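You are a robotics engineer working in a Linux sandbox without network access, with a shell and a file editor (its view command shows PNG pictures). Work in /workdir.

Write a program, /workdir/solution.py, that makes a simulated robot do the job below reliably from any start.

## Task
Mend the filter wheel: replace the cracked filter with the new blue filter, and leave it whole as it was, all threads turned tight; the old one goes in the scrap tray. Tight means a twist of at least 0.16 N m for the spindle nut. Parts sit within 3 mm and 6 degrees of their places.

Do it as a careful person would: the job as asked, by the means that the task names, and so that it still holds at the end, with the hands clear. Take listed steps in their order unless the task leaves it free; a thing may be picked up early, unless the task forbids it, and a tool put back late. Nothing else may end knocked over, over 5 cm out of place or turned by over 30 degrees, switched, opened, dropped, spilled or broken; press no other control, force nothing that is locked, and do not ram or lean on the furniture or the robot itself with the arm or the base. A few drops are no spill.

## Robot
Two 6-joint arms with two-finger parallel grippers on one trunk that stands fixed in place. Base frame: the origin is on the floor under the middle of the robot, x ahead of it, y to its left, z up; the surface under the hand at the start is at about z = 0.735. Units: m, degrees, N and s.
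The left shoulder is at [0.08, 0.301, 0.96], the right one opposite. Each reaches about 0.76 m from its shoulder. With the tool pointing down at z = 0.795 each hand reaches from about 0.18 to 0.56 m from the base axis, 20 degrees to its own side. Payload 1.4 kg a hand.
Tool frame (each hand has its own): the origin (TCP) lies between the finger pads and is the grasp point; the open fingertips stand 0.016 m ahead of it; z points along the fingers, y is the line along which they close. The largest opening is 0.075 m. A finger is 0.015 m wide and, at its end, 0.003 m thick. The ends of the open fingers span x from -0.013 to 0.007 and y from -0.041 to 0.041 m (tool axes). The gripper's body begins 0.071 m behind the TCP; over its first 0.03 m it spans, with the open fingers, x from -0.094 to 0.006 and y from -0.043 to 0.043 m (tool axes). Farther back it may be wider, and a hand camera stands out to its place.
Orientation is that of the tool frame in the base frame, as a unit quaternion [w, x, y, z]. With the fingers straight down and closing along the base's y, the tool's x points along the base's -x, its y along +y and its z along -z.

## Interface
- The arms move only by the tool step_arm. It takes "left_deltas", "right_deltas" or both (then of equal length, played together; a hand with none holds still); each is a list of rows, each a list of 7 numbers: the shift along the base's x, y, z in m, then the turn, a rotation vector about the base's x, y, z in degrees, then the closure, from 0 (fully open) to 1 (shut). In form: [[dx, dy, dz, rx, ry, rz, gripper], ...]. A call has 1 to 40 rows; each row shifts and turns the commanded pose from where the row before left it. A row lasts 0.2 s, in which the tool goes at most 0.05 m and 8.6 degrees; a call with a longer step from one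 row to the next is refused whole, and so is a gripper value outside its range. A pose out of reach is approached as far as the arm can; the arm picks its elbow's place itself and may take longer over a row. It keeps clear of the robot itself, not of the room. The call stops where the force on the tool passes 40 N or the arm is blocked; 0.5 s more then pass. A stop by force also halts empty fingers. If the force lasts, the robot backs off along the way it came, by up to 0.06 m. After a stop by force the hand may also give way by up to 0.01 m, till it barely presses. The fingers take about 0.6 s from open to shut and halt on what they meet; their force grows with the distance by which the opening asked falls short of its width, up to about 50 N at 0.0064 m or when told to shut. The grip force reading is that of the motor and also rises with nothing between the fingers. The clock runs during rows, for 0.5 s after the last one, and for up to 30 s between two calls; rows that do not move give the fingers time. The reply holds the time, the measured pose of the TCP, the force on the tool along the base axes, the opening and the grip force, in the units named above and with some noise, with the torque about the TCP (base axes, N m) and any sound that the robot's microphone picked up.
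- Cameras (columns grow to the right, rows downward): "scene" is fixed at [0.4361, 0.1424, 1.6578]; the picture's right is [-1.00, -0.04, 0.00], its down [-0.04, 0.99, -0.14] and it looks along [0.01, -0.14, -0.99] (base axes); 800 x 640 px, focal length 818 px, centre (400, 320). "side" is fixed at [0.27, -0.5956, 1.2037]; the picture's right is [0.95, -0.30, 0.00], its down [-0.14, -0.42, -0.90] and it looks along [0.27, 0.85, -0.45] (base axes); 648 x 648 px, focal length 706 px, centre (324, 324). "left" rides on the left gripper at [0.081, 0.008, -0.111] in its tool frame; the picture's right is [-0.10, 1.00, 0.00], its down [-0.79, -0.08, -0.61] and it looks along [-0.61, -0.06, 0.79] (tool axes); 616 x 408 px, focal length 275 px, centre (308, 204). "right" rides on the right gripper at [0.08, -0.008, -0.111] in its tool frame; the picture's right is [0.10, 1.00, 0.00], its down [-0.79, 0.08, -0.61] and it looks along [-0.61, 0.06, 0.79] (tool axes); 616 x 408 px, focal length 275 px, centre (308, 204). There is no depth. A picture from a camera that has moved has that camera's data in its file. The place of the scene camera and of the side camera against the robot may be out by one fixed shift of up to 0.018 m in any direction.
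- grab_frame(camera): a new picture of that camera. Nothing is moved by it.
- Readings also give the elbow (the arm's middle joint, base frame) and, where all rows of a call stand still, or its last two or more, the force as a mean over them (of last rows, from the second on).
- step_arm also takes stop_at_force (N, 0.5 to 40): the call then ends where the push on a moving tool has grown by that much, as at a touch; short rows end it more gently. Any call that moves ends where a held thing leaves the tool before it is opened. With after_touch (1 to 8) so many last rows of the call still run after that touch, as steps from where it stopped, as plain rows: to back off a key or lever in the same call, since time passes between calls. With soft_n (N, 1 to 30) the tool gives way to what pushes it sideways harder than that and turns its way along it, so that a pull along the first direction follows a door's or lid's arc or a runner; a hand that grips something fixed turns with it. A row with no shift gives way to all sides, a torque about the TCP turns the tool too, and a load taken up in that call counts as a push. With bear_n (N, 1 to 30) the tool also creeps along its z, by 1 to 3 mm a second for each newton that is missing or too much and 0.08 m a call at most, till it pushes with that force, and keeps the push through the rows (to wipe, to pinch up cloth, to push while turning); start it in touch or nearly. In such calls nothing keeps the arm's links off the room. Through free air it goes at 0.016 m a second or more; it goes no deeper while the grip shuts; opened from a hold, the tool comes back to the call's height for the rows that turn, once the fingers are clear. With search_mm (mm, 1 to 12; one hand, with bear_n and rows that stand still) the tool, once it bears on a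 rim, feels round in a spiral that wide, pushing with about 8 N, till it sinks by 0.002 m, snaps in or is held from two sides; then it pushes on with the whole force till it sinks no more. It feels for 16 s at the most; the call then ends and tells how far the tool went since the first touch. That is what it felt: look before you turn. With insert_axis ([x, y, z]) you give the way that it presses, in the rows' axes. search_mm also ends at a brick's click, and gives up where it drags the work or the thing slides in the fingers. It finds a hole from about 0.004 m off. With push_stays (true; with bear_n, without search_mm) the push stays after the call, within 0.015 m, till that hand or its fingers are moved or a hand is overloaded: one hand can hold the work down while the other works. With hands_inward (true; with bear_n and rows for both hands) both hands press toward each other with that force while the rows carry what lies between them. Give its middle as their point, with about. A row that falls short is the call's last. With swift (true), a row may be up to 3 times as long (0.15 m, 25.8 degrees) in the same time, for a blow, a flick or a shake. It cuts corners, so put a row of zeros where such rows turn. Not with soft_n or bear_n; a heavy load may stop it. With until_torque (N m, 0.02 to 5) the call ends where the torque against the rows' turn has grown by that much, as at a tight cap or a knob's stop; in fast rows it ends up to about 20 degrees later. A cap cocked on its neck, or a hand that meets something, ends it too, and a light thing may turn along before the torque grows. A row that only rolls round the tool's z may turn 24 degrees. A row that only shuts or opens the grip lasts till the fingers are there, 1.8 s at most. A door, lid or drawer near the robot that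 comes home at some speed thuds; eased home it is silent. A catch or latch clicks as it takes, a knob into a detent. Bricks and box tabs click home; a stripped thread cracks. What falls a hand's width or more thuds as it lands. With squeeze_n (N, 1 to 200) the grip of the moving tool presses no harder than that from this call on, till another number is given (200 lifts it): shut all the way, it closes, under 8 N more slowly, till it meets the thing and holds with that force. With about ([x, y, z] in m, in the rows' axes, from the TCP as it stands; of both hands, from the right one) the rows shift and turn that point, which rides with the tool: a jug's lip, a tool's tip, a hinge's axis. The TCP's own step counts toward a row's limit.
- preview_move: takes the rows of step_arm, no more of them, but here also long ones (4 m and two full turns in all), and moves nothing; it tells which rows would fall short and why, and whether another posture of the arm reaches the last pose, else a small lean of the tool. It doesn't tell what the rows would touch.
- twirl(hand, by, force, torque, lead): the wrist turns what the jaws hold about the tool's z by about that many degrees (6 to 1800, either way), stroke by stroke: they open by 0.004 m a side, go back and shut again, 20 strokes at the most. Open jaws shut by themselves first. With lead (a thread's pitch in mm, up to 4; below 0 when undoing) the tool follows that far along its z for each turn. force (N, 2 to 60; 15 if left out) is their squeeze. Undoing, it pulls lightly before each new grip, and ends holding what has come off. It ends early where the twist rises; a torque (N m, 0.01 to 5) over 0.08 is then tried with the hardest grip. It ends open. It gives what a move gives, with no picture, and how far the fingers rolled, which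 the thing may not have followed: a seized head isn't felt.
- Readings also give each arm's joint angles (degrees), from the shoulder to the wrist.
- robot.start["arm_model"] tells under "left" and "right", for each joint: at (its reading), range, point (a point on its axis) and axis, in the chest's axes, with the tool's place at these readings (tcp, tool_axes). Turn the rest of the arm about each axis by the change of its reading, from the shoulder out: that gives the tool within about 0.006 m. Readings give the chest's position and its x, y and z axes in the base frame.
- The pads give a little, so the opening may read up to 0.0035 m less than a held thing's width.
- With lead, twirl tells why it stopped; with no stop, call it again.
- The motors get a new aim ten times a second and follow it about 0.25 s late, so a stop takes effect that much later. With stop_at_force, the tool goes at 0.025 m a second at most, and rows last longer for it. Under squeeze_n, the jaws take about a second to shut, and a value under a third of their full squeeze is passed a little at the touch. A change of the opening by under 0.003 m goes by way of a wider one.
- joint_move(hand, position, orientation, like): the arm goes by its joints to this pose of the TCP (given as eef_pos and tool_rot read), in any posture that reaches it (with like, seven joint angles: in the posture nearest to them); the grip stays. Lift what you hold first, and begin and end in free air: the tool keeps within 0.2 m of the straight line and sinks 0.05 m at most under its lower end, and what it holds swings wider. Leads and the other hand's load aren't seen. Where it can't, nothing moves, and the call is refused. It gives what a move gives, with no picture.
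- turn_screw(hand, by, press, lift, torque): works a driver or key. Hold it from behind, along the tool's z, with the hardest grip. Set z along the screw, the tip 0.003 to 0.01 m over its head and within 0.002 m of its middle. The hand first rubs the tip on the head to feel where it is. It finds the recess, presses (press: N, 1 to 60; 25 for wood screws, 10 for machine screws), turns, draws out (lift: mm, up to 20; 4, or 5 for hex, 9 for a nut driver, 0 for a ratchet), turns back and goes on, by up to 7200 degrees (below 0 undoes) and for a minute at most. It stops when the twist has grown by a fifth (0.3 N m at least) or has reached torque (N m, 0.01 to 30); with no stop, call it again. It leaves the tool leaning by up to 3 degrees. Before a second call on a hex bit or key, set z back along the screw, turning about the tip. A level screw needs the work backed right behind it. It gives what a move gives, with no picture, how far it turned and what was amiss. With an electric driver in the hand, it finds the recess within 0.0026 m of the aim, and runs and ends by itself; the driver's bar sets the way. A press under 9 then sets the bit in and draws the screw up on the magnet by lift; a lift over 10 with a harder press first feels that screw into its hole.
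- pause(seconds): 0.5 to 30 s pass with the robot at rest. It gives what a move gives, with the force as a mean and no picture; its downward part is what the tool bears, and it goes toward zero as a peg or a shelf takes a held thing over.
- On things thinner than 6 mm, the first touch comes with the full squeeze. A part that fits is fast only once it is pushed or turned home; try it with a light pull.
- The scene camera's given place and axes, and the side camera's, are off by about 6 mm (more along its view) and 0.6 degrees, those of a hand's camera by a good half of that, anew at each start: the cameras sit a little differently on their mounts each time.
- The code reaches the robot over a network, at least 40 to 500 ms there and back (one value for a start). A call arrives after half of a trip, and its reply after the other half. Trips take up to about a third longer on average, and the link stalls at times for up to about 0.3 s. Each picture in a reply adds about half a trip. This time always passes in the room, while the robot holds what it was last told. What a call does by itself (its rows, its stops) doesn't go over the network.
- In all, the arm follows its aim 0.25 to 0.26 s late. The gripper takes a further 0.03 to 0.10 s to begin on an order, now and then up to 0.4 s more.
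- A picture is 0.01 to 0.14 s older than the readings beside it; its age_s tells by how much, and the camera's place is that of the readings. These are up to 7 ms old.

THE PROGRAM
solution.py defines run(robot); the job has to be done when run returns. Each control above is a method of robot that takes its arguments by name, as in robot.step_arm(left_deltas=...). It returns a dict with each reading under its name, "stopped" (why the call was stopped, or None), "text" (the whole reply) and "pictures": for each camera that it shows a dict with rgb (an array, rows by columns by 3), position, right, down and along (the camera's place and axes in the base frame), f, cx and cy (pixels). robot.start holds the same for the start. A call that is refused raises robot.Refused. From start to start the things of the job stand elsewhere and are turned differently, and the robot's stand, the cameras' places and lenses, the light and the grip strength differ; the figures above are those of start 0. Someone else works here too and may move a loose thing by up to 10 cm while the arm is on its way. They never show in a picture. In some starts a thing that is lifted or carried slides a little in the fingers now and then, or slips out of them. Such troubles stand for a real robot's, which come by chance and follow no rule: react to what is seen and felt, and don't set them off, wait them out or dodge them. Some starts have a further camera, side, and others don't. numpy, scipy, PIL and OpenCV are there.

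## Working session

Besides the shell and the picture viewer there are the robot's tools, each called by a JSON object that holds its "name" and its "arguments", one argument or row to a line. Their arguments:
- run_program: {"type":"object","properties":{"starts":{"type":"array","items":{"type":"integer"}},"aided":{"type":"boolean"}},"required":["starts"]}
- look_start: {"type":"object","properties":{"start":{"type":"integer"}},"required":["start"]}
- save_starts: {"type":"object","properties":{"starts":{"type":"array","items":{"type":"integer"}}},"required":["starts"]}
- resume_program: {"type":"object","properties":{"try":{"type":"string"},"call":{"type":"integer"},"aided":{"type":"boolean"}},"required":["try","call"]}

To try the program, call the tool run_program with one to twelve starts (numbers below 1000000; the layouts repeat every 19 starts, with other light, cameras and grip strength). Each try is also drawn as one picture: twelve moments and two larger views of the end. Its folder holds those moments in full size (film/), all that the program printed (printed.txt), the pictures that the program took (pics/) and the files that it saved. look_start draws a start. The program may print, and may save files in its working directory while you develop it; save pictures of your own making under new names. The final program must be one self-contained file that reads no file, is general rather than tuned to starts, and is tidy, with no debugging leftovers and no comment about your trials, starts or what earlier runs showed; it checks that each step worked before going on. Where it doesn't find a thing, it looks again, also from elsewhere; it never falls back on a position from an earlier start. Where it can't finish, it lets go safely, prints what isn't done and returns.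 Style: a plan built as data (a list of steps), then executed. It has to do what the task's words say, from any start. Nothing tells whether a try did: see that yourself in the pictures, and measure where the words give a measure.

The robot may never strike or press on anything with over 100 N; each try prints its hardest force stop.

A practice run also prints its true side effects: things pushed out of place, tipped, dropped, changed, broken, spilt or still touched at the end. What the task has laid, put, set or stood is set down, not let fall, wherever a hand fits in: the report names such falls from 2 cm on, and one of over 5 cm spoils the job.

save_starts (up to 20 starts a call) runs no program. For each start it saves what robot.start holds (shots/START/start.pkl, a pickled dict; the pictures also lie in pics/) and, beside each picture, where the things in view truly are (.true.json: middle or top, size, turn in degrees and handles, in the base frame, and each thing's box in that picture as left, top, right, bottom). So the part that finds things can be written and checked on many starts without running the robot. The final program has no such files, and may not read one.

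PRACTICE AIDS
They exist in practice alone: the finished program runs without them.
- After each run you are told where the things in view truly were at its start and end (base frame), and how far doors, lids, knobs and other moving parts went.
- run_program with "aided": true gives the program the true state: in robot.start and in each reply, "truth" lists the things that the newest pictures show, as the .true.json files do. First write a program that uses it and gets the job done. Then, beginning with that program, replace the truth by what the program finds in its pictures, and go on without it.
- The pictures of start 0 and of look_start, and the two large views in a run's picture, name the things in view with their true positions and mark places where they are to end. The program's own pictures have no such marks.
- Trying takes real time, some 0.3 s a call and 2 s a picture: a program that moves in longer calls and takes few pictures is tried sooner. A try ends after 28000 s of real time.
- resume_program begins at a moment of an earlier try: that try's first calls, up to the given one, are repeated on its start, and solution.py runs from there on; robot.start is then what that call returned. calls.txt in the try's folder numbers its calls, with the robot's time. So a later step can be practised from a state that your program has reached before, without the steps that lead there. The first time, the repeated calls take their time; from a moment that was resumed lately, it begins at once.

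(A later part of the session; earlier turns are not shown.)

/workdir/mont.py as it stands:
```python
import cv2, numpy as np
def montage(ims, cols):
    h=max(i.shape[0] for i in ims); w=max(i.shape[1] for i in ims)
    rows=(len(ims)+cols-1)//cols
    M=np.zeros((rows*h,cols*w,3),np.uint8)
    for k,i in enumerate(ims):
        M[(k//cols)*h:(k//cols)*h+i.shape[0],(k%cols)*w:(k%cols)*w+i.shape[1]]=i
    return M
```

```bash
cd /workdir && cat src/h_job.py
```

```text
# ---------------------------------------------------------------- handling

LEANS = (10, 13, 16, 19, 22, 25, 29, 33, 37, 41, 45, 48, 51)
STEEPEST_AT_SEAT = 25
YAWS = np.arange(-80, 81, 10)
HOVER = 0.055
LAY_BY, HANDOVER = (0.33, 0.36), (0.38, -0.02)
LOOKOUTS = [("left", (0.38, 0.08, 1.0), -35, 27), ("left", (0.33, 0.26, 1.0), -10, 24),
            ("left", (0.27, 0.32, 0.98), 10, 0), ("left", (0.29, 0.08, 0.98), -45, 0),
            ("left", (0.46, 0.2, 1.0), -15, 30), ("left", (0.36, 0.44, 1.0), 15, 22),
            ("right", (0.4, -0.2, 0.98), 15, 27), ("right", (0.3, -0.2, 0.98), 15, 5)]
NUDGES = MM * np.array([(0, 0), (0, 0), (1.2, 0), (-1.2, 0), (0, 1), (0, -1), (2.3, 0), (-2.3, 0)])


class Handler:
    """Finding, picking and placing with either arm."""

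    def __init__(self, robot):
        self.scene = Scene()
        self.arms = {side: Arm(robot, side) for side in ("left", "right")}
        self.cameras = [FixedCamera(robot, name) for name in ("scene", "side")
                        if name in robot.start["pictures"]]

    # ---- getting about

    def travel(self, arm, goal):
        """Up, across and down to a pose, no higher than it takes to pass over everything."""
        start, points = arm.place, hand_points(arm.opening)
        if arm.load:
            points = np.vstack([points, carry(arm.load.at.local, rim(arm.load.radius, 0, spacing=4)[0])])
        obstacles = self.scene.obstacles(arm.load) if not self.scene.module.lost else ()
        count = 2 + int(max(apart(start, goal) / 0.015, angle_between(start, goal) / 10))
        low = min(start[2, 3], goal[2, 3])
        for height in np.arange(low, low + 0.2, 0.01):
            ends = [raised(end, max(0, height - end[2, 3])) for end in (start, goal)]
            if all(gaps(carry(tool, points), drums).min(initial=1) > 0.012
                   for tool in between(*ends, count) for drums in obstacles):
                break
        if ends[0][2, 3] > start[2, 3] + 0.002:
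            arm.move(ends[0], 0.02)
        arm.move(ends[1])
        if ends[1][2, 3] > goal[2, 3] + 0.002:
            arm.move(goal, 0.015)

    def go_home(self, *arms):
        for arm in arms or self.arms.values():
            if norm(arm.place[:3, 3] - arm.home[:3, 3]) > 0.04:
                self.travel(arm, arm.home)

    def engage(self, side):
        """The arm of this side, ready for work, with the other one out of its way."""
        arm = self.arms[side]
        self.go_home(*(other for other in self.arms.values() if other is not arm))
        for yaw in (0, 25, -25):
            if arm.mount is None:
                arm.move(arm.home @ spun(yaw))
                arm.find_camera()
        if arm.mount is None:
            raise Mishap(f"the {side} camera does not show the fingers clearly")
        if not arm.aligned and not self.scene.module.lost:
            self.study_module(arm)
        return arm

    def study_module(self, arm, asides=(0, 35, -35, 15, -15)):
        """Look at the module from several sides, which calibrates the arm."""
        module, views = self.scene.module, []
        for aside in asides:
            yaw = heading(module.place[:3, 3] - ARM_FOOT[arm.side]) + aside
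            for lean in range(12, 46, 4):
                back = 0.24 * np.tan(np.radians(lean + 21))
                lens = module.place[:3, 3] + turn(UP * yaw) @ (-back, 0, 0.27)
                tool = pose(tool_turn(yaw, lean), lens) @ shift(*-arm.mount[:3, 3])
                if arm.slack(tool) > 10 and carry(tool, WRIST)[0] > 0.19 and len(views) < 3:
                    self.travel(arm, tool)
                    view = self.scene.observe(arm)
                    if view.sure:
                        self.scene.map_table(view)
                        views.append(view)
                    break
        if len(views) < 2:
            raise Mishap(f"the {arm.side} camera does not find the module")
        return views

    def pictures(self):
        """Pictures of the table, from one place after another."""
        self.go_home()
        for camera in self.cameras:
            yield self.scene.observe(camera)
        for side, at, yaw, lean in LOOKOUTS:
            arm = self.engage(side)
            arm.jaws(FULL_OPENING)
            self.travel(arm, pose(tool_turn(yaw, lean), at))
            yield self.scene.observe(arm)

    def find(self, *things):
        """Look around until none of these things is lost."""
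        pictures = self.pictures()
        while missing := [thing for thing in things if thing.lost]:
            view = next(pictures, None)
            if view is None:
                raise Mishap(f"the {missing[0].name} is nowhere to be seen")
            if not self.scene.module.lost:
                self.scene.map_table(view)
                for thing in missing:
                    if thing.lost:
                        self.scene.locate(view, thing)

    def check(self, arm, thing):
        """Look at a thing from where the hand is, and bring its place up to date."""
        for _ in range(2):
            if self.scene.locate(self.scene.observe(arm), thing):
                return
        thing.lost = True
        raise Mishap(f"the {thing.name} is not where it was")

    # ---- choosing

    def spots(self, part, wish):
        """Free places on the table that the left hand reaches with ease, the handiest first."""
        reach = norm(BENCH[:, :2] - ARM_FOOT["left"][:2], axis=1)
        spare = self.scene.room(part) - part.radius * MM
        cost = norm(BENCH[:, :2] - wish, axis=1) + 5 * np.maximum(0.05 - spare, 0)
        cost[(spare < 0.025) | (reach < 0.24) | (reach > 0.47) | (BENCH[:, 0] < 0.26)] = np.inf
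        while np.isfinite(cost.min()):
            spot = BENCH[cost.argmin()]
            yield Berth(None, pose(part.place[:3, :3] if tilt_of(part.place) < 1 else None, spot))
            cost[norm(BENCH - spot, axis=1) < 0.04] = np.inf

    def choose(self, part, source, berth):
        """The best (side, yaw, lean) for taking a part from a place to a berth, or None."""
        obstacles, best, least = self.scene.obstacles(part), None, np.inf
        ends = [(end.place, end.base is self.scene.module) for end in (source, berth)]
        seated = any(on_module for _, on_module in ends)
        turning = 0.5 * (YAWS[:, None] != YAWS)
        for side, arm in self.arms.items():
            for lean in LEANS:
                basic = lean / 8 + (1.5 if side == "right" else 0)
                if basic > least or seated and (lean > STEEPEST_AT_SEAT or side == "right"):
                    break
                take, give = ([awkwardness(arm, grasp(part, place, yaw, lean), part, obstacles,
                                           HOVER + on_module * part.lead_in * MM) for yaw in YAWS]
                              for place, on_module in ends)
                cost = basic + np.add.outer(take, give) + turning
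                if cost.min() < least:
                    least, best = cost.min(), (side, YAWS[cost.min(1).argmin()], lean)
        return best

    def best_turn(self, arm, part, berth):
        """The berth, turned as suits the hand and as little against the part as it can be."""
        obstacles, held = self.scene.obstacles(part), inv(part.at.local)
        step = part.period if part.period and berth.base is self.scene.module else 10
        change = heading(part.place[:3, 0]) - heading(berth.place[:3, 0])
        first = step * np.round(change / step) if part.period else change
        options = [Berth(berth.base, berth.local @ spun(first + more)) for more in np.arange(0, 360, step)]
        cost = [awkwardness(arm, option.place @ held, part, obstacles, 0.03) + (0.5 if index else 0)
                for index, option in enumerate(options)]
        if not np.isfinite(min(cost)):
            raise Mishap(f"the {part.name} cannot be put there as it is held")
        return options[np.argmin(cost)]

    # ---- picking

    def close_in(self, arm, part, yaw, lean):
        """Bring the open fingers round a part, steering by the hand's camera."""
        arm.jaws(part.grip.opening * MM)
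        self.travel(arm, raised(grasp(part, part.place, yaw, lean), HOVER))
        for height, leeway in ((0.03, 0.02), (0.018, 0.008), (0.007, 0.004), (0, 0.004), (0, 0.004), (0, 0.004)):
            expected = part.place
            self.check(arm, part)
            if apart(part.place, expected) > leeway:
                raise Mishap(f"the {part.name} has moved")
            goal = raised(grasp(part, part.place, yaw, lean), height)
            if norm(goal[:3, 3] - arm.place[:3, 3]) < 0.9 * MM:
                break
            arm.move(goal, 0.008 if height > 0.01 else 0.004)

    def shut_on(self, arm, part, squeeze=None):
        arm.jaws(0, squeeze_n=squeeze or part.grip.squeeze)
        if abs(arm.opening / MM - part.grip.width) > 3:
            arm.jaws(part.grip.opening * MM)
            raise Mishap(f"the fingers did not close on the {part.name}")

    def take_hold(self, arm, part):
        """Note how the part sits in the shut fingers."""
        view = self.scene.observe(arm)
        fit = track(view, part.shape, part.place, JUST_GRIPPED, self.scene.screens(part))
        part.put_at(fit.place if fit.share > 0.4 else part.place, arm)
        arm.load = part

    def pick(self, part, side, yaw, lean):
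        arm = self.engage(side)
        guided = part.lead_in * MM if part.base is self.scene.module else 0
        self.close_in(arm, part, yaw, lean)
        self.shut_on(arm, part)
        self.take_hold(arm, part)
        arm.follow([arm.place] + between(arm.place, raised(arm.place, guided + 0.02), 5 + int(guided / 0.004)))
        return arm

    def mind_grip(self, arm, part):
        """Look, and note it if the part has slid in the fingers. Tells whether it has."""
        view = self.scene.observe(arm)
        fit = track(view, part.shape, part.place, SLID, self.scene.screens(part), (9, 7, 5, 4, 3, 2, 2))
        if fit.share < 0.45:
            raise Mishap(f"the {part.name} sits askew in the fingers")
        slid = norm(fit.place[:3, 3] - part.place[:3, 3]) > 1.2 * MM or angle_between(fit.place, part.place) > 3
        if slid:
            part.put_at(fit.place, arm)
        return slid

    # ---- placing

    def over(self, part, berth, height):
        """The tool pose that has the held part this high over a berth."""
        return raised(berth.place, height) @ inv(part.at.local)

    def let_go(self, arm, part, berth):
        arm.load = None
        arm.jaws(part.grip.opening * MM)
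        part.put_at(berth.place, berth.base)
        arm.move(raised(arm.place, 0.035), 0.007)

    def set_down(self, arm, part, berth):
        """Stand the held part on the table or in the tray."""
        berth = self.best_turn(arm, part, berth)
        self.travel(arm, self.over(part, berth, 0.04))
        self.mind_grip(arm, part)
        if berth.base is self.scene.tray:
            expected = berth.place
            self.check(arm, berth.base)
            if apart(berth.place, expected) > 0.02:
                raise Mishap("the scrap tray has moved")
        arm.move(self.over(part, berth, 0.02), 0.008)
        arm.move(self.over(part, berth, 0.007), 0.004)
        if arm.feel(-0.025):
            raise Mishap(f"the {part.name} met nothing to stand on")
        self.let_go(arm, part, berth)

    def insert(self, arm, part, berth):
        """Lower the held part into or onto its seat in the module."""
        berth, mouth = self.best_turn(arm, part, berth), part.lead_in * MM
        self.travel(arm, self.over(part, berth, mouth + 0.035))
        for nudge in NUDGES:
            self.mind_grip(arm, part)
            aside = pose(at=turn(UP * yaw_of(arm.place)) @ (*nudge, 0))
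            for height in (0.016, 0.009, 0.005, 0.003, 0.003, 0.003):
                goal = aside @ self.over(part, berth, mouth + height)
                if height < 0.005 and apart(goal, arm.place) < 0.35 * MM:
                    break
                arm.move(goal, 0.005)
                if not self.scene.observe(arm).sure:
                    raise Mishap("the module is not in sight")
            arm.feel(berth.place[2, 3] - part.place[2, 3] - 0.005)
            if part.place[2, 3] - berth.place[2, 3] < 2.2 * MM:
                return self.let_go(arm, part, berth)
            arm.move(raised(arm.place, berth.place[2, 3] + mouth + 0.025 - part.place[2, 3]), 0.005)
        raise Mishap(f"the {part.name} does not go onto its seat")

    def transfer(self, part, berth, choice):
        arm = part.base if isinstance(part.base, Arm) else self.pick(part, *choice)
        (self.insert if berth.base is self.scene.module else self.set_down)(arm, part, berth)
        return arm

    def bring(self, part, berths):
        """Take a part to the first of these berths that one grip serves, else by way of a spot
        where it is set down and gripped anew."""
        if isinstance(part.base, Arm):
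            return self.transfer(part, berths[0], None)
        for berth in berths:
            if choice := self.choose(part, part.at, berth):
                return self.transfer(part, berth, choice)
        for spot in islice(self.spots(part, HANDOVER), 6):
            first = self.choose(part, part.at, spot)
            if first and any(self.choose(part, spot, berth) for berth in berths):
                self.check(self.transfer(part, spot, first), part)
                return self.bring(part, berths)
        raise Mishap(f"no grip takes the {part.name} to its place")


# ---------------------------------------------------------------- the job

STROKE = 120
NUT_SQUEEZE = 35
ENOUGH_TWIST = 0.24
ATTEMPTS = 6


class Job(Handler):

    def survey(self, *things):
        scene = self.scene
        self.find(scene.module)
        strength = [[] for _ in SLOTS]
        for view in self.study_module(self.engage("left")) if scene.slot is None else ():
            glasses = np.c_[SLOTS, np.full(len(SLOTS), 55)] * MM
            covered = hidden(glasses, carry(inv(scene.module.place), view.eye), [drum(29, 60, 108)])
            for slot in np.flatnonzero(~covered):
                strength[slot].append(glass_colour(view, carry(scene.module.place, glasses[slot])))
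        if scene.slot is None:
            strength = [max((value for value in seen if value is not None), default=1) for seen in strength]
            if min(strength) > 0.25:
                raise Mishap("no filter looks cracked")
            scene.assume_whole(int(np.argmin(strength)))
        self.find(*things)

    def turn_nut(self, arm, nut, degrees, rise=0.0, **options):
        """Turn the hand about the spindle, following the thread."""
        axis, start = nut.place, arm.place
        shares = np.linspace(0, 1, 1 + int(np.ceil(abs(degrees) / 7.5)))
        arm.follow([raised(axis @ spun(degrees * share) @ inv(axis) @ start, rise * share)
                    for share in shares], **options)

    def stance(self, arm, nut):
        """The middle yaw and the lean with which the hand can make whole strokes."""
        yaw = np.clip(heading(nut.place[:3, 3] - ARM_FOOT[arm.side]), -25, 25)
        for lean in LEANS:
            if all(arm.slack(raised(grasp(nut, nut.place, yaw + aside, lean), height)) > 8
                   for aside in (-STROKE / 2, 0, STROKE / 2) for height in (0, 0.03)):
                return yaw, lean
        raise Mishap("the nut is out of reach")

    def strokes(self, arm, nut, way, count):
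        """Grip the nut anew for one stroke after another; `way` is +1 to undo, -1 to do up."""
        yaw, lean = self.stance(arm, nut)
        yaw -= way * STROKE / 2
        self.close_in(arm, nut, yaw, lean)
        for _ in range(count):
            self.shut_on(arm, nut, NUT_SQUEEZE)
            yield
            arm.jaws(nut.grip.opening * MM)
            self.turn_nut(arm, nut, yaw - yaw_of(arm.place))
            for _ in range(3):
                self.check(arm, nut)
                goal = grasp(nut, nut.place, yaw, lean)
                error = norm(goal[:3, 3] - arm.place[:3, 3])
                arm.move(goal, 0.004)
                if error < 2 * MM:
                    break

    def unscrew(self, nut):
        arm = self.engage("left")
        for _ in self.strokes(arm, nut, 1, 40):
            self.turn_nut(arm, nut, STROKE, PITCH * STROKE / 360)
            if nut.place[2, 3] - self.scene.seat_of(nut).place[2, 3] > -2 * MM:
                foot, start = nut.place, arm.place
                if arm.feel(0.010, limit=3 * MM):
                    nut.put_at(raised(foot, arm.place[2, 3] - start[2, 3]), arm)
                    arm.load = nut
                    return arm.move(raised(arm.place, 0.02), 0.005)
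        raise Mishap("the nut does not come off")

    def set_aside(self, part):
        self.find(part)
        self.check(self.bring(part, list(islice(self.spots(part, LAY_BY), 3))), part)

    def scrap(self, part):
        tray = self.scene.tray
        self.find(part, tray)
        self.bring(part, [Berth(tray, shift(z=0.004))])

    def fit(self, part):
        self.find(part)
        self.check(self.bring(part, [self.scene.seat_of(part)]), part)

    def tighten(self, nut):
        arm = self.engage("left")
        for _ in self.strokes(arm, nut, -1, 30):
            arm.follow([arm.place, raised(arm.place, -1 * MM)])
            self.turn_nut(arm, nut, -STROKE, -PITCH * STROKE / 360, until_torque=ENOUGH_TWIST)
            if arm.stopped and nut.place[2, 3] - self.scene.seat_of(nut).place[2, 3] < -THREAD + 1 * MM:
                arm.jaws(nut.grip.opening * MM)
                return arm.move(raised(arm.place, 0.04), 0.008)
        raise Mishap("the nut does not get tight")

    def withdraw(self):
        self.go_home()

    def recover(self):
        """After a mishap: hands up, and whatever they hold onto the table."""
        for arm in self.arms.values():
            if arm.place[2, 3] < TABLE + 0.15:
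                if not arm.load:
                    arm.jaws(max(arm.opening + 0.008, 0.034))
                arm.move(raised(arm.place, min(0.07, TABLE + 0.16 - arm.place[2, 3])), 0.005)
            if arm.load:
                self.set_down(arm, arm.load, next(self.spots(arm.load, HANDOVER)))

    def perform(self, action, *names):
        """Carry out one step of the plan, with further attempts; tells whether it worked."""
        for attempt in range(ATTEMPTS):
            try:
                if attempt:
                    self.recover()
                action(self, *(self.scene.things[name] for name in names))
                return True
            except Mishap as mishap:
                print(f"{describe(action, *names)}: {mishap}")
        return False


PLAN = [
    (Job.survey, "scrap tray", "new filter"),
    (Job.unscrew, "spindle nut"),
    (Job.set_aside, "spindle nut"),
    (Job.set_aside, "belt pulley"),
    (Job.set_aside, "wheel cover"),
    (Job.set_aside, "baffle ring"),
    (Job.scrap, "cracked filter"),
    (Job.fit, "new filter"),
    (Job.fit, "baffle ring"),
    (Job.fit, "wheel cover"),
    (Job.fit, "belt pulley"),
    (Job.fit, "spindle nut"),
    (Job.tighten, "spindle nut"),
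    (Job.withdraw,),
]


def describe(action, *names):
    return f"{action.__name__.replace('_', ' ')} {', '.join(names)}".strip()


def run(robot):
    job = Job(robot)
    for index, step in enumerate(PLAN):
        if not job.perform(*step):
            job.perform(Job.recover)
            job.perform(Job.withdraw)
            print("Not done:", "; ".join(describe(*left) for left in PLAN[index:]))
            return
    print("Done.")
```

```bash
cd /workdir && cat src/dev.py build.sh lg.sh lib.py show.py t.py; ls runs | tail -8; ls runs/019_start0 | head -30
```

```text
# ================================================================ development harness
import pickle, time, sys, os
np.set_printoptions(precision=2,suppress=True,linewidth=220)
LOG=open('log.txt','w'); SHOTS=[]; DEV=dict(n=0,truth=[],job=None,clock=0)
def log(*a): print(*a,file=LOG,flush=True)
class Count:
    def __init__(s,robot): s._r=robot;s.start=robot.start;s.Refused=robot.Refused
    def __getattr__(s,k):
        if k.startswith('_'): raise AttributeError(k)
        f=getattr(s._r,k)
        def g(**kw):
            DEV['n']+=1;r=f(**kw);DEV['reply']=r;DEV['clock']=r.get('clock',DEV['clock'])
            if k=='grab_frame': DEV['truth']=r.get('truth',[])
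            return r
        return g
def _rel(p):
    m=DEV['job'].scene.module
    return (p[:3,3]-(m.place[:3,3] if m.at else 0))*1e3
_send=Arm.send
def send(s,rows,**k):
    before=s.place
    try: _send(s,rows,**k)
    finally:
        r=DEV['reply'];who=sys._getframe(1)
        while who.f_code.co_name in('follow','move','send'): who=who.f_back
        extra=''.join(' | '+l for l in r['text'].split('\n') if l and not l.startswith(('left_','right_','chest','clock','left joint','right joint')))
        log(f"{DEV['n']:4d} t{DEV['clock']:.0f} {s.side[0]} {who.f_code.co_name} n{len(rows)} cmd{np.sum(rows,0)[:3]*1e3} got{(s.place-before)[:3,3]*1e3} at{_rel(s.place)} y{yaw_of(s.place):.0f} l{180-tilt_of(s.place):.0f} F{np.array(r[s.side+'_wrist_force'])} Mz{s.twist:.2f} w{s.opening*1e3:.1f}"+(f" STOP {s.stopped}" if s.stopped else '')+extra[:200])
Arm.send=send
_track=track;FITS=[]
def track(view,shape,guess,spread,others=(),*a,**k):
    f=_track(view,shape,guess,spread,others,*a,**k)
    view.fits=getattr(view,'fits',[])+[(shape,f,others,view.camera)]
    who=sys._getframe(1).f_code.co_name
    if who!='search': log(f"       fit {who} share{f.share:.2f} n{f.count} d{(f.place-guess)[:3,3]*1e3} turn{turn_of(f.place[:3,:3]@guess[:3,:3].T)}")
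    return f
_search=search
def search(view,thing,*a,**k):
    n=len(getattr(view,'fits',[]));f=_search(view,thing,*a,**k);tried=getattr(view,'fits',[])[n:]
    if f: log(f"       {thing.name} share{f.share:.2f} n{f.count} tries{len(tried)}"+(f" d{(f.place-thing.place)[:3,3]*1e3} turn{turn_of(f.place[:3,:3]@thing.place[:3,:3].T)}" if thing.at else f" at{f.place[:3,3]}"))
    else: log(f"       {thing.name} NOT FOUND {[round(float(t[1].share),2) for t in tried][:8]}")
    if tried: view.fits=view.fits[:n]+[tried[-1] if f else max(tried,key=lambda t:t[1].share)]
    return f
_observe=Scene.observe
def flush():
    v=DEV.pop('view',None)
    if v is None: return
    marks=[];c=v.camera
    for shape,f,others,cam in getattr(v,'fits',[]):
        v.camera=cam;marks.append(v.project(carry(f.place,shape.outline(v,f.place,others)[0])).astype(np.float32))
    v.camera=c
    SHOTS.append(dict(v.meta,rgb=cv2.imencode('.png',v.rgb)[1].tobytes(),camera=c,given=v.given,fingers=cv2.imencode('.png',v.fingers)[1].tobytes(),f=v.focal,centre=v.centre,marks=marks,sure=v.sure))
def observe(s,camera):
    flush();who=sys._getframe(1)
    if who.f_code.co_name=='check': who=who.f_back
    name=getattr(camera,'side',None) or camera.name
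    log(f"{DEV['n']+1:4d} look#{len(SHOTS)} {name} {who.f_code.co_name}")
    v=_observe(s,camera);DEV['view']=v
    v.meta=dict(tag=f"{name[0]}:{who.f_code.co_name}",call=DEV['n'],truth=DEV['truth'],step=DEV.get('step'),slot=s.slot,tool=getattr(camera,'place',None),opening=getattr(camera,'opening',0),
        places={k:(t.place,getattr(t.base,'name',None) or getattr(t.base,'side',None),t.lost) for k,t in s.things.items() if t.at})
    load=getattr(camera,'load',None);M=[t for t in DEV['truth'] if t['name']=='filter module']
    if load and M:
        c=carry(load.place,(0,0,load.height*MM/2))-s.module.place[:3,3]
        T=[t for t in DEV['truth'] if load.name.split()[-1] in t['name'] and t['name']!='filter module']
        R=turn(UP*wrap(heading(s.module.place[:3,0])-M[0]['yaw'],180))
        E=[(c-R@(np.array(t['centre'])-(*M[0]['centre'][:2],TABLE)),t) for t in T]
        if E: e,t=min(E,key=lambda e:norm(e[0]));log(f"       belief-truth {t['name']} {e*1e3} tilt{t['tilt']}/{tilt_of(load.place):.1f}")
    return v
Scene.observe=observe
_choose=Handler.choose
def choose(s,part,source,berth):
    t=time.time();c=_choose(s,part,source,berth);log(f"       choose {part.name} {source.place[:2,3]}->{berth.place[:2,3]}: {c} {time.time()-t:.1f}s");return c
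Handler.choose=choose
class Saver(pickle.Pickler):
    def persistent_id(s,o):
        if isinstance(o,Count): return ('robot',)
        if isinstance(o,type) and o.__name__ in('Job','Scene','Arm','FixedCamera','Calibration','Thing','Berth','Grip','Shape'): return ('cls',o.__name__)
        if callable(o) and getattr(o,'__name__','')=='<lambda>': return ('none',)
def save_state(job,index):
    with open(f'state_{index}.pkl','wb') as f: Saver(f).dump((job,DEV['n']))
def load_state(path,robot):
    class L(pickle.Unpickler):
        def persistent_load(s,p): return robot if p[0]=='robot' else globals()[p[1]] if p[0]=='cls' else None
    job,DEV['n']=L(open(path,'rb')).load()
    for k,new in make_things().items():
        old=job.scene.things[k];old.__dict__.update({a:b for a,b in new.__dict__.items() if a not in('at','lost')})
    if job.scene.slot is not None: job.scene.module.body=open_module(job.scene.slot)
    return job
_print=print
def print(*a,**k):
    _print(*a,**k)
    if 'file' not in k: log('PRINT',*a)
def run(robot):
    robot=Count(robot);t0=time.time()
    job=DEV['job']=load_state(f'/workdir/runs/{RESUME[0]}/state_{RESUME[1]}.pkl',robot) if RESUME else Job(robot)
    try:
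        for index,step in list(enumerate(PLAN))[RESUME[1] if RESUME else 0:UNTIL]:
            DEV['step']=index;save_state(job,index);log(f"STEP {index} {describe(*step)} call {DEV['n']} real {time.time()-t0:.0f}s")
            if not job.perform(*step):
                job.perform(Job.recover);job.perform(Job.withdraw);print('Not done from',describe(*step));return
        save_state(job,UNTIL or len(PLAN));log(f"STEP end call {DEV['n']}")
        if 'extra' in globals(): extra(job)
        print(f"Done t={DEV['clock']:.0f} calls={DEV['n']} pics={len(SHOTS)}")
    finally:
        flush();pickle.dump(SHOTS,open('shots.pkl','wb'))
# sh build.sh final | sh build.sh [RESUME python expr] [UNTIL] [extra file]
cat src/[a-z]_*.py > solution.py
if [ "$1" != final ]; then cat src/dev.py >> solution.py; echo "RESUME=${1:-None};UNTIL=${2:-None}" >> solution.py; [ -n "$3" ] && cat $3 >> solution.py; fi
python3 -m py_compile solution.py
# lg.sh run from,to [grep]
L=$(ls -d runs/$1* | head -1)/log.txt
sed -n $2p $L | grep -E "${3:-.}" | sed -E 's/ +/ /g; s/\[ /[/g; s/ \]/]/g; s/np.int64//; s/([0-9]\.[0-9])[0-9]([] ])/\1\2/g' | cut -c1-${4:-150}
import pickle,glob,sys,os
for _f in sorted(glob.glob('/workdir/src/[a-z]_*.py')): exec(open(_f).read())
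from mont import montage
np.set_printoptions(precision=2,suppress=True,linewidth=200)
def shots(run): return pickle.load(open(sorted(glob.glob('/workdir/runs/'+run+'*'))[0]+'/shots.pkl','rb'))
def view_of(s):
    g=s['given'];c=s['centre']+.5
    rgb=s['rgb'] if isinstance(s['rgb'],np.ndarray) else cv2.imdecode(np.frombuffer(s['rgb'],np.uint8),1)
    v=View(dict(right=g[:3,0],down=g[:3,1],along=g[:3,2],position=g[:3,3],rgb=rgb,f=s['f'],cx=c[0],cy=c[1]),s['camera']);v.fingers=s['fingers'] if isinstance(s['fingers'],np.ndarray) else cv2.imdecode(np.frombuffer(s['fingers'],np.uint8),0);v.tool=s.get('tool');return v
def draw(v,sets,box=None,z=3,label=''):
    x0,y0,x1,y1=box or (0,0,*v.rgb.shape[1::-1]);x0,y0=max(0,int(x0)),max(0,int(y0))
    i=v.rgb[y0:int(y1),x0:int(x1),::-1];i=(255*(i/255.)**0.7).astype(np.uint8);i=cv2.resize(i,None,fx=z,fy=z,interpolation=cv2.INTER_CUBIC)
    for P,col in zip(sets,[(0,255,0),(0,255,255),(255,0,255),(0,0,255)]*9):
        for u in P: cv2.circle(i,tuple(np.round((u-[x0,y0]+.5)*z-.5).astype(int).tolist()),1,col,-1)
    cv2.putText(i,label,(4,18),0,.6,(0,255,255),2);return i
def adjust(build,P,prior,obs,rounds=(3,3,2,2,2,2),verbose=True):
    """P: dict mm; prior: dict sigma mm (default 1); obs: list of dict(v,place,spread,others,kind)"""
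    names=list(P);P0=dict(P);P=dict(P)
    for o in obs:o['guess']=o['place'].copy()
    for reach in rounds:
        H=np.diag([prior.get(n,1.)**-2. for n in names]);g=H@np.array([P[n]-P0[n] for n in names])
        for o in obs:
            v=o['v'];mk=lambda Q:build({k:x*MM for k,x in Q.items()},o.get('kind'))
            sh=mk(P);f=track(v,sh,o['guess'],o['spread'],o.get('others',()),reaches=(reach,reach,2),start=o['place']);o['place']=pl=f.place;o['fit']=f;o['shape']=sh
            pts,tg,seen=sh.seen(v,pl,o.get('others',()));pts,tg=pts[seen],tg[seen];eye=carry(inv(pl),v.eye)
            U=v.project(carry(pl,pts));N=v.normals(carry(pl,pts),tg@pl[:3,:3].T);off,st=v.edges(U,N,reach)
            w=np.clip((st-3)/12,0,1)/(1+(off/(.2*reach))**2)/.4**2
            A=[]
            for n in names:
                q=mk({**P,n:P[n]+1e-4}).contour(eye)[0]
                A.append(((v.project(carry(pl,q[seen]))-U)*N).sum(1)/1e-4 if len(q)==len(seen) else 0*off)
            A=np.array(A).T
            B=np.array([((v.project(carry(nudged(pl,p),pts))-U)*N).sum(1)/p.sum() for p in np.diag([1e-3]*3+[1e-6]*3)]).T
            BB=inv(B.T@(w[:,None]*B)+np.diag(np.array(o['spread'],float)**-2));AB=A.T@(w[:,None]*B)
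            H+=A.T@(w[:,None]*A)-AB@BB@AB.T;g+=A.T@(w*-off)
        d=-np.linalg.solve(H,g)
        if verbose>1: print(d)
        for n,x in zip(names,d):P[n]+=x
    if verbose:
        print(' '.join(f"{n}={P[n]:.2f}({s:.2f})" for n,s in zip(names,np.sqrt(np.diag(inv(H))))));print('shares',np.array([o['fit'].share for o in obs]))
    return P
def sheet(obs,half=None,z=3,cols=4):
    ims=[]
    for o in obs:
        U=o['v'].project(carry(o['place'],o['shape'].outline(o['v'],o['place'],o.get('others',()))[0]));c=(U.max(0)+U.min(0))/2
        ims.append(draw(o['v'],[U],(c[0]-half,c[1]-half,c[0]+half,c[1]+half),z,f"{o['fit'].share:.2f}"))
    cv2.imwrite('/workdir/v/a.png',montage(ims,cols))
import sys,pickle,glob,cv2,numpy as np
from mont import *
# usage: show.py run idx,idx,.. x0 y0 x1 y1 zoom cols
run=sorted(glob.glob('runs/*'))[-1] if sys.argv[1]=='last' else sorted(glob.glob('runs/'+sys.argv[1]+'*'))[0]
S=pickle.load(open(run+'/shots.pkl','rb'))
if len(sys.argv)==2: print(' '.join(f"{i}:{s['tag']}" for i,s in enumerate(S)));sys.exit()
idx=[int(i) for i in sys.argv[2].split(',')]
x0,y0,x1,y1,z,cols=map(float,sys.argv[3:9]) if len(sys.argv)>3 else (158,0,458,280,2,3)
ims=[]
for k in idx:
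    s=S[k];i=s['rgb'] if isinstance(s['rgb'],np.ndarray) else cv2.imdecode(np.frombuffer(s['rgb'],np.uint8),1)
    i=i[int(y0):int(y1),int(x0):int(x1),::-1];i=(255*(i/255.)**0.75).astype(np.uint8)
    i=cv2.resize(i,None,fx=z,fy=z,interpolation=cv2.INTER_CUBIC)
    for col,P in zip([(0,255,0),(0,255,255),(255,0,255)],s.get('marks',[])):
        for u in P: cv2.circle(i,tuple(np.round((u-[x0,y0]+.5)*z-.5).astype(int).tolist()),1,col,-1)
    cv2.putText(i,f"{k}:{s['tag']}",(4,18),0,.6,(0,255,255),2);ims.append(i)
cv2.imwrite('v/a.png',montage(ims,int(cols)))
from lib import *
import time
class R: start=pickle.load(open('shots/0/start.pkl','rb'))
job=Job(R());sc=job.scene;sc.bare[:]=True
LAY={0:(.49,.202,-94,.583,.045,.535,-.134),6:(.545,.126,-77,.541,-.026,.55,-.2),7:(.528,.209,-24,.381,.11,.55,-.1),9:(.539,.185,-87,.689,-.205,.70,-.06),14:(.434,.322,-32,.52,-.087,.6,-.2),3:(.531,.198,-142,.496,-.033,.6,-.15),5:(.541,.162,-86,.76,.084,.558,-.142)}
for k,(x,y,yaw,fx,fy,tx,ty) in LAY.items():
    T=sc.things;sc.module.put_at(pose(turn(UP*yaw),(x,y,TABLE)));sc.assume_whole(4);T['new filter'].put_at(shift(fx,fy,TABLE));sc.tray.put_at(shift(tx,ty,TABLE)@spun(20))
    o=f"{k} stance{job.stance(job.arms['left'],T['spindle nut'])}";t=time.time()
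    for n in('spindle nut','belt pulley','wheel cover','baffle ring'):
        p=T[n];b=next(job.spots(p,LAY_BY));o+=f" {n[:3]}{job.choose(p,p.at,b)}";p.put_at(b.place)
    p=T['cracked filter'];tb=Berth(sc.tray,shift(z=.004));b=next(job.spots(p,HANDOVER))
    o+=f"\n   crk {job.choose(p,p.at,tb)} {job.choose(p,p.at,b)} {job.choose(p,b,tb)}";p.lost=True
    p=T['new filter'];s=sc.seat_of(p);o+=f" new {job.choose(p,p.at,s)} {job.choose(p,p.at,b)} {job.choose(p,b,s)}"
    print(o.replace('np.int64','').replace('np.float64',''),f"{time.time()-t:.1f}s")
017_start5
018_start0
018_start10
018_start16
018_start17
018_start5
018_start9
019_start0
calls.txt
film
film.png
log.txt
pics
printed.txt
shots.pkl
solution.py
state_0.pkl
state_1.pkl
state_2.pkl
state_3.pkl
state_4.pkl
state_5.pkl
state_6.pkl
state_7.pkl
state_8.pkl
state_9.pkl
```

```bash
cd /workdir && grep -n "STEP\|PRINT\|choose" runs/019_start0/log.txt | cut -c1-170; python3 show.py 019; cat shots/0/pics/*scene.true.json | head -60
```

```text
1:STEP 0 survey scrap tray, new filter call 0 real 0s
32:STEP 1 unscrew spindle nut call 22 real 25s
321:STEP 2 set aside spindle nut call 216 real 505s
341:STEP 3 set aside belt pulley call 230 real 520s
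342:       choose belt pulley [0.49 0.2 ]->[0.41 0.37]: ('left', np.int64(0), 10) 1.1s
387:STEP 4 set aside wheel cover call 257 real 553s
388:       choose wheel cover [0.49 0.2 ]->[0.26 0.16]: ('left', np.int64(-10), 10) 1.1s
435:STEP 5 set aside baffle ring call 286 real 584s
436:       choose baffle ring [0.44 0.2 ]->[0.43 0.46]: ('left', np.int64(0), 10) 1.5s
488:STEP 6 scrap cracked filter call 318 real 622s
489:       choose cracked filter [0.44 0.2 ]->[ 0.53 -0.14]: None 1.2s
490:       choose cracked filter [0.44 0.2 ]->[ 0.38 -0.02]: ('left', np.int64(-10), 19) 1.2s
491:       choose cracked filter [ 0.38 -0.02]->[ 0.53 -0.14]: ('right', np.int64(30), 10) 0.8s
543:       choose cracked filter [ 0.38 -0.02]->[ 0.53 -0.14]: ('right', np.int64(30), 10) 0.9s
603:STEP 7 fit new filter call 395 real 720s
604:       choose new filter [0.58 0.04]->[0.44 0.2 ]: ('left', np.int64(-20), 25) 1.1s
865:PRINT fit new filter: the new filter does not go onto its seat
881:       choose new filter [ 0.38 -0.02]->[0.44 0.2 ]: ('left', np.int64(-10), 19) 1.1s
978:STEP 8 fit baffle ring call 621 real 987s
979:       choose baffle ring [0.43 0.46]->[0.44 0.2 ]: ('left', np.int64(0), 10) 1.1s
988:PRINT fit baffle ring: the baffle ring is not where it was
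1028:       choose baffle ring [0.43 0.46]->[0.44 0.2 ]: ('left', np.int64(0), 10) 1.1s
1094:STEP 9 fit wheel cover call 688 real 1070s
1095:       choose wheel cover [0.26 0.16]->[0.49 0.2 ]: ('left', np.int64(-10), 10) 1.0s
1128:PRINT fit wheel cover: the module is not in sight
1144:       choose wheel cover [ 0.38 -0.02]->[0.49 0.2 ]: ('left', np.int64(-10), 10) 1.1s
1180:PRINT fit wheel cover: the module is not in sight
1196:       choose wheel cover [ 0.38 -0.02]->[0.49 0.2 ]: ('left', np.int64(-10), 10) 1.1s
1228:PRINT fit wheel cover: the module is not in sight
1244:       choose wheel cover [ 0.38 -0.02]->[0.49 0.2 ]: ('left', np.int64(-10), 10) 1.1s
1276:PRINT fit wheel cover: the module is not in sight
1291:       choose wheel cover [ 0.38 -0.02]->[0.49 0.2 ]: ('left', np.int64(-10), 10) 1.1s
1323:PRINT fit wheel cover: the module is not in sight
1339:       choose wheel cover [ 0.38 -0.02]->[0.49 0.2 ]: ('left', np.int64(-10), 10) 1.0s
1371:PRINT fit wheel cover: the module is not in sight
1387:PRINT Not done from fit wheel cover
0:s:pictures 1:l:study_module 2:l:study_module 3:l:study_module 4:l:study_module 5:l:study_module 6:l:study_module 7:s:pictures 8:l:close_in 9:l:close_in 10:l:close_in 11:l:close_in 12:l:close_in 13:l:close_in 14:l:strokes 15:l:strokes 16:l:strokes 17:l:strokes 18:l:strokes 19:l:strokes 20:l:strokes 21:l:strokes 22:l:strokes 23:l:strokes 24:l:strokes 25:l:strokes 26:l:strokes 27:l:strokes 28:l:strokes 29:l:strokes 30:l:strokes 31:l:strokes 32:l:strokes 33:l:strokes 34:l:strokes 35:l:strokes 36:l:strokes 37:l:strokes 38:l:strokes 39:l:strokes 40:l:strokes 41:l:strokes 42:l:strokes 43:l:strokes 44:l:strokes 45:l:strokes 46:l:strokes 47:l:strokes 48:l:strokes 49:l:strokes 50:l:strokes 51:l:strokes 52:l:strokes 53:l:strokes 54:l:strokes 55:l:mind_grip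 56:l:set_aside 57:l:close_in 58:l:close_in 59:l:close_in 60:l:close_in 61:l:close_in 62:l:take_hold 63:l:mind_grip 64:l:set_aside 65:l:close_in 66:l:close_in 67:l:close_in 68:l:close_in 69:l:close_in 70:l:close_in 71:l:take_hold 72:l:mind_grip 73:l:set_aside 74:l:close_in 75:l:close_in 76:l:close_in 77:l:close_in 78:l:close_in 79:l:close_in 80:l:take_hold 81:l:mind_grip 82:l:set_aside 83:l:close_in 84:l:close_in 85:l:close_in 86:l:close_in 87:l:close_in 88:l:close_in 89:l:take_hold 90:l:mind_grip 91:l:bring 92:r:study_module 93:r:study_module 94:r:study_module 95:r:close_in 96:r:close_in 97:r:close_in 98:r:close_in 99:r:close_in 100:r:close_in 101:r:take_hold 102:r:mind_grip 103:r:set_down 104:l:close_in 105:l:close_in 106:l:close_in 107:l:close_in 108:l:close_in 109:l:close_in 110:l:take_hold 111:l:mind_grip 112:l:insert 113:l:insert 114:l:insert 115:l:insert 116:l:insert 117:l:insert 118:l:mind_grip 119:l:insert 120:l:insert 121:l:insert 122:l:mind_grip 123:l:insert 124:l:insert 125:l:insert 126:l:insert 127:l:insert 128:l:insert 129:l:mind_grip 130:l:insert 131:l:insert 132:l:insert 133:l:mind_grip 134:l:insert 135:l:insert 136:l:insert 137:l:insert 138:l:insert 139:l:insert 140:l:mind_grip 141:l:insert 142:l:insert 143:l:insert 144:l:insert 145:l:insert 146:l:insert 147:l:mind_grip 148:l:insert 149:l:insert 150:l:insert 151:l:mind_grip 152:l:insert 153:l:insert 154:l:insert 155:l:mind_grip 156:l:close_in 157:l:close_in 158:l:close_in 159:l:close_in 160:l:close_in 161:l:close_in 162:l:take_hold 163:l:mind_grip 164:l:insert 165:l:insert 166:l:insert 167:l:mind_grip 168:l:insert 169:l:insert 170:l:insert 171:l:insert 172:l:insert 173:l:insert 174:l:fit 175:l:close_in 176:l:close_in 177:s:pictures 178:s:pictures 179:l:pictures 180:l:pictures 181:l:pictures 182:l:pictures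 183:l:pictures 184:l:pictures 185:l:close_in 186:l:close_in 187:l:close_in 188:l:close_in 189:l:close_in 190:l:take_hold 191:l:mind_grip 192:l:insert 193:l:insert 194:l:insert 195:l:insert 196:l:insert 197:l:insert 198:l:fit 199:l:close_in 200:l:close_in 201:l:close_in 202:l:close_in 203:l:close_in 204:l:close_in 205:l:take_hold 206:l:mind_grip 207:l:insert 208:l:mind_grip 209:l:close_in 210:l:close_in 211:l:close_in 212:l:close_in 213:l:close_in 214:l:close_in 215:l:take_hold 216:l:mind_grip 217:l:insert 218:l:mind_grip 219:l:close_in 220:l:close_in 221:l:close_in 222:l:close_in 223:l:close_in 224:l:take_hold 225:l:mind_grip 226:l:insert 227:l:mind_grip 228:l:close_in 229:l:close_in 230:l:close_in 231:l:close_in 232:l:close_in 233:l:take_hold 234:l:mind_grip 235:l:insert 236:l:mind_grip 237:l:close_in 238:l:close_in 239:l:close_in 240:l:close_in 241:l:close_in 242:l:take_hold 243:l:mind_grip 244:l:insert 245:l:mind_grip 246:l:close_in 247:l:close_in 248:l:close_in 249:l:close_in 250:l:close_in 251:l:take_hold 252:l:mind_grip 253:l:insert 254:l:mind_grip
{"time_s": 0.0, "things": [{"name": "filter module", "centre": [0.49, 0.202, 0.786], "size": [0.16, 0.16, 0.103], "yaw": -94.0, "tilt": 0, "foot_top_z": [0.735, 0.838], "box": [264, 405, 431, 575]}, {"name": "blue filter", "centre": [0.583, 0.045, 0.744], "size": [0.025, 0.025, 0.018], "yaw": -150.0, "tilt": 0, "foot_top_z": [0.735, 0.753], "box": [261, 328, 286, 352]}, {"name": "baffle ring", "centre": [0.445, 0.205, 0.786], "size": [0.032, 0.032, 0.017], "yaw": -94.0, "tilt": 0, "foot_top_z": [0.778, 0.795], "box": [377, 483, 404, 509]}, {"name": "teal filter", "centre": [0.465, 0.165, 0.776], "size": [0.025, 0.025, 0.018], "yaw": -94.0, "tilt": 0, "foot_top_z": [0.767, 0.785], "box": [364, 445, 383, 464]}, {"name": "baffle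 ring", "centre": [0.465, 0.165, 0.786], "size": [0.032, 0.032, 0.017], "yaw": -94.0, "tilt": 0, "foot_top_z": [0.778, 0.795], "box": [360, 442, 386, 468]}, {"name": "green filter", "centre": [0.51, 0.162, 0.776], "size": [0.025, 0.025, 0.018], "yaw": -94.0, "tilt": 0, "foot_top_z": [0.767, 0.785], "box": [321, 440, 339, 459]}, {"name": "baffle ring", "centre": [0.51, 0.162, 0.786], "size": [0.032, 0.032, 0.017], "yaw": -94.0, "tilt": 0, "foot_top_z": [0.778, 0.795], "box": [317, 437, 343, 463]}, {"name": "yellow filter", "centre": [0.535, 0.199, 0.776], "size": [0.025, 0.025, 0.018], "yaw": -94.0, "tilt": 0, "foot_top_z": [0.767, 0.785], "box": [294, 476, 312, 495]}, {"name": "baffle ring", "centre": [0.535, 0.199, 0.786], "size": [0.032, 0.032, 0.017], "yaw": -94.0, "tilt": 0, "foot_top_z": [0.778, 0.795], "box": [290, 472, 316, 499]}, {"name": "red filter", "centre": [0.515, 0.239, 0.776], "size": [0.025, 0.025, 0.018], "yaw": -94.0, "tilt": 0, "foot_top_z": [0.767, 0.785], "box": [311, 518, 329, 536]}, {"name": "baffle ring", "centre": [0.515, 0.239, 0.786], "size": [0.032, 0.032, 0.017], "yaw": -94.0, "tilt": 0, "foot_top_z": [0.778, 0.795], "box": [307, 514, 333, 541]}, {"name": "purple filter", "centre": [0.47, 0.242, 0.776], "size": [0.025, 0.025, 0.018], "yaw": -94.0, "tilt": 0, "foot_top_z": [0.767, 0.785], "box": [354, 523, 373, 542]}, {"name": "baffle ring", "centre": [0.47, 0.242, 0.786], "size": [0.032, 0.032, 0.017], "yaw": -94.0, "tilt": 0, "foot_top_z": [0.778, 0.795], "box": [351, 519, 377, 546]}, {"name": "wheel cover", "centre": [0.49, 0.202, 0.801], "size": [0.128, 0.126, 0.02], "yaw": -94.0, "tilt": 0, "foot_top_z": [0.791, 0.811], "box": [283, 427, 409, 556]}, {"name": "belt pulley", "centre": [0.49, 0.202, 0.818], "size": [0.044, 0.044, 0.014], "yaw":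 -94.0, "tilt": 0, "foot_top_z": [0.811, 0.825], "box": [322, 469, 368, 516]}, {"name": "spindle nut", "centre": [0.49, 0.202, 0.834], "size": [0.026, 0.026, 0.018], "yaw": -94.0, "tilt": 0, "foot_top_z": [0.825, 0.843], "box": [330, 480, 358, 508]}]}
```

```bash
cd /workdir && python3 show.py 019 107,109,110,111,114,162,163,86,89 228 90 388 250 3.2 3
```

```text
(no output)
```

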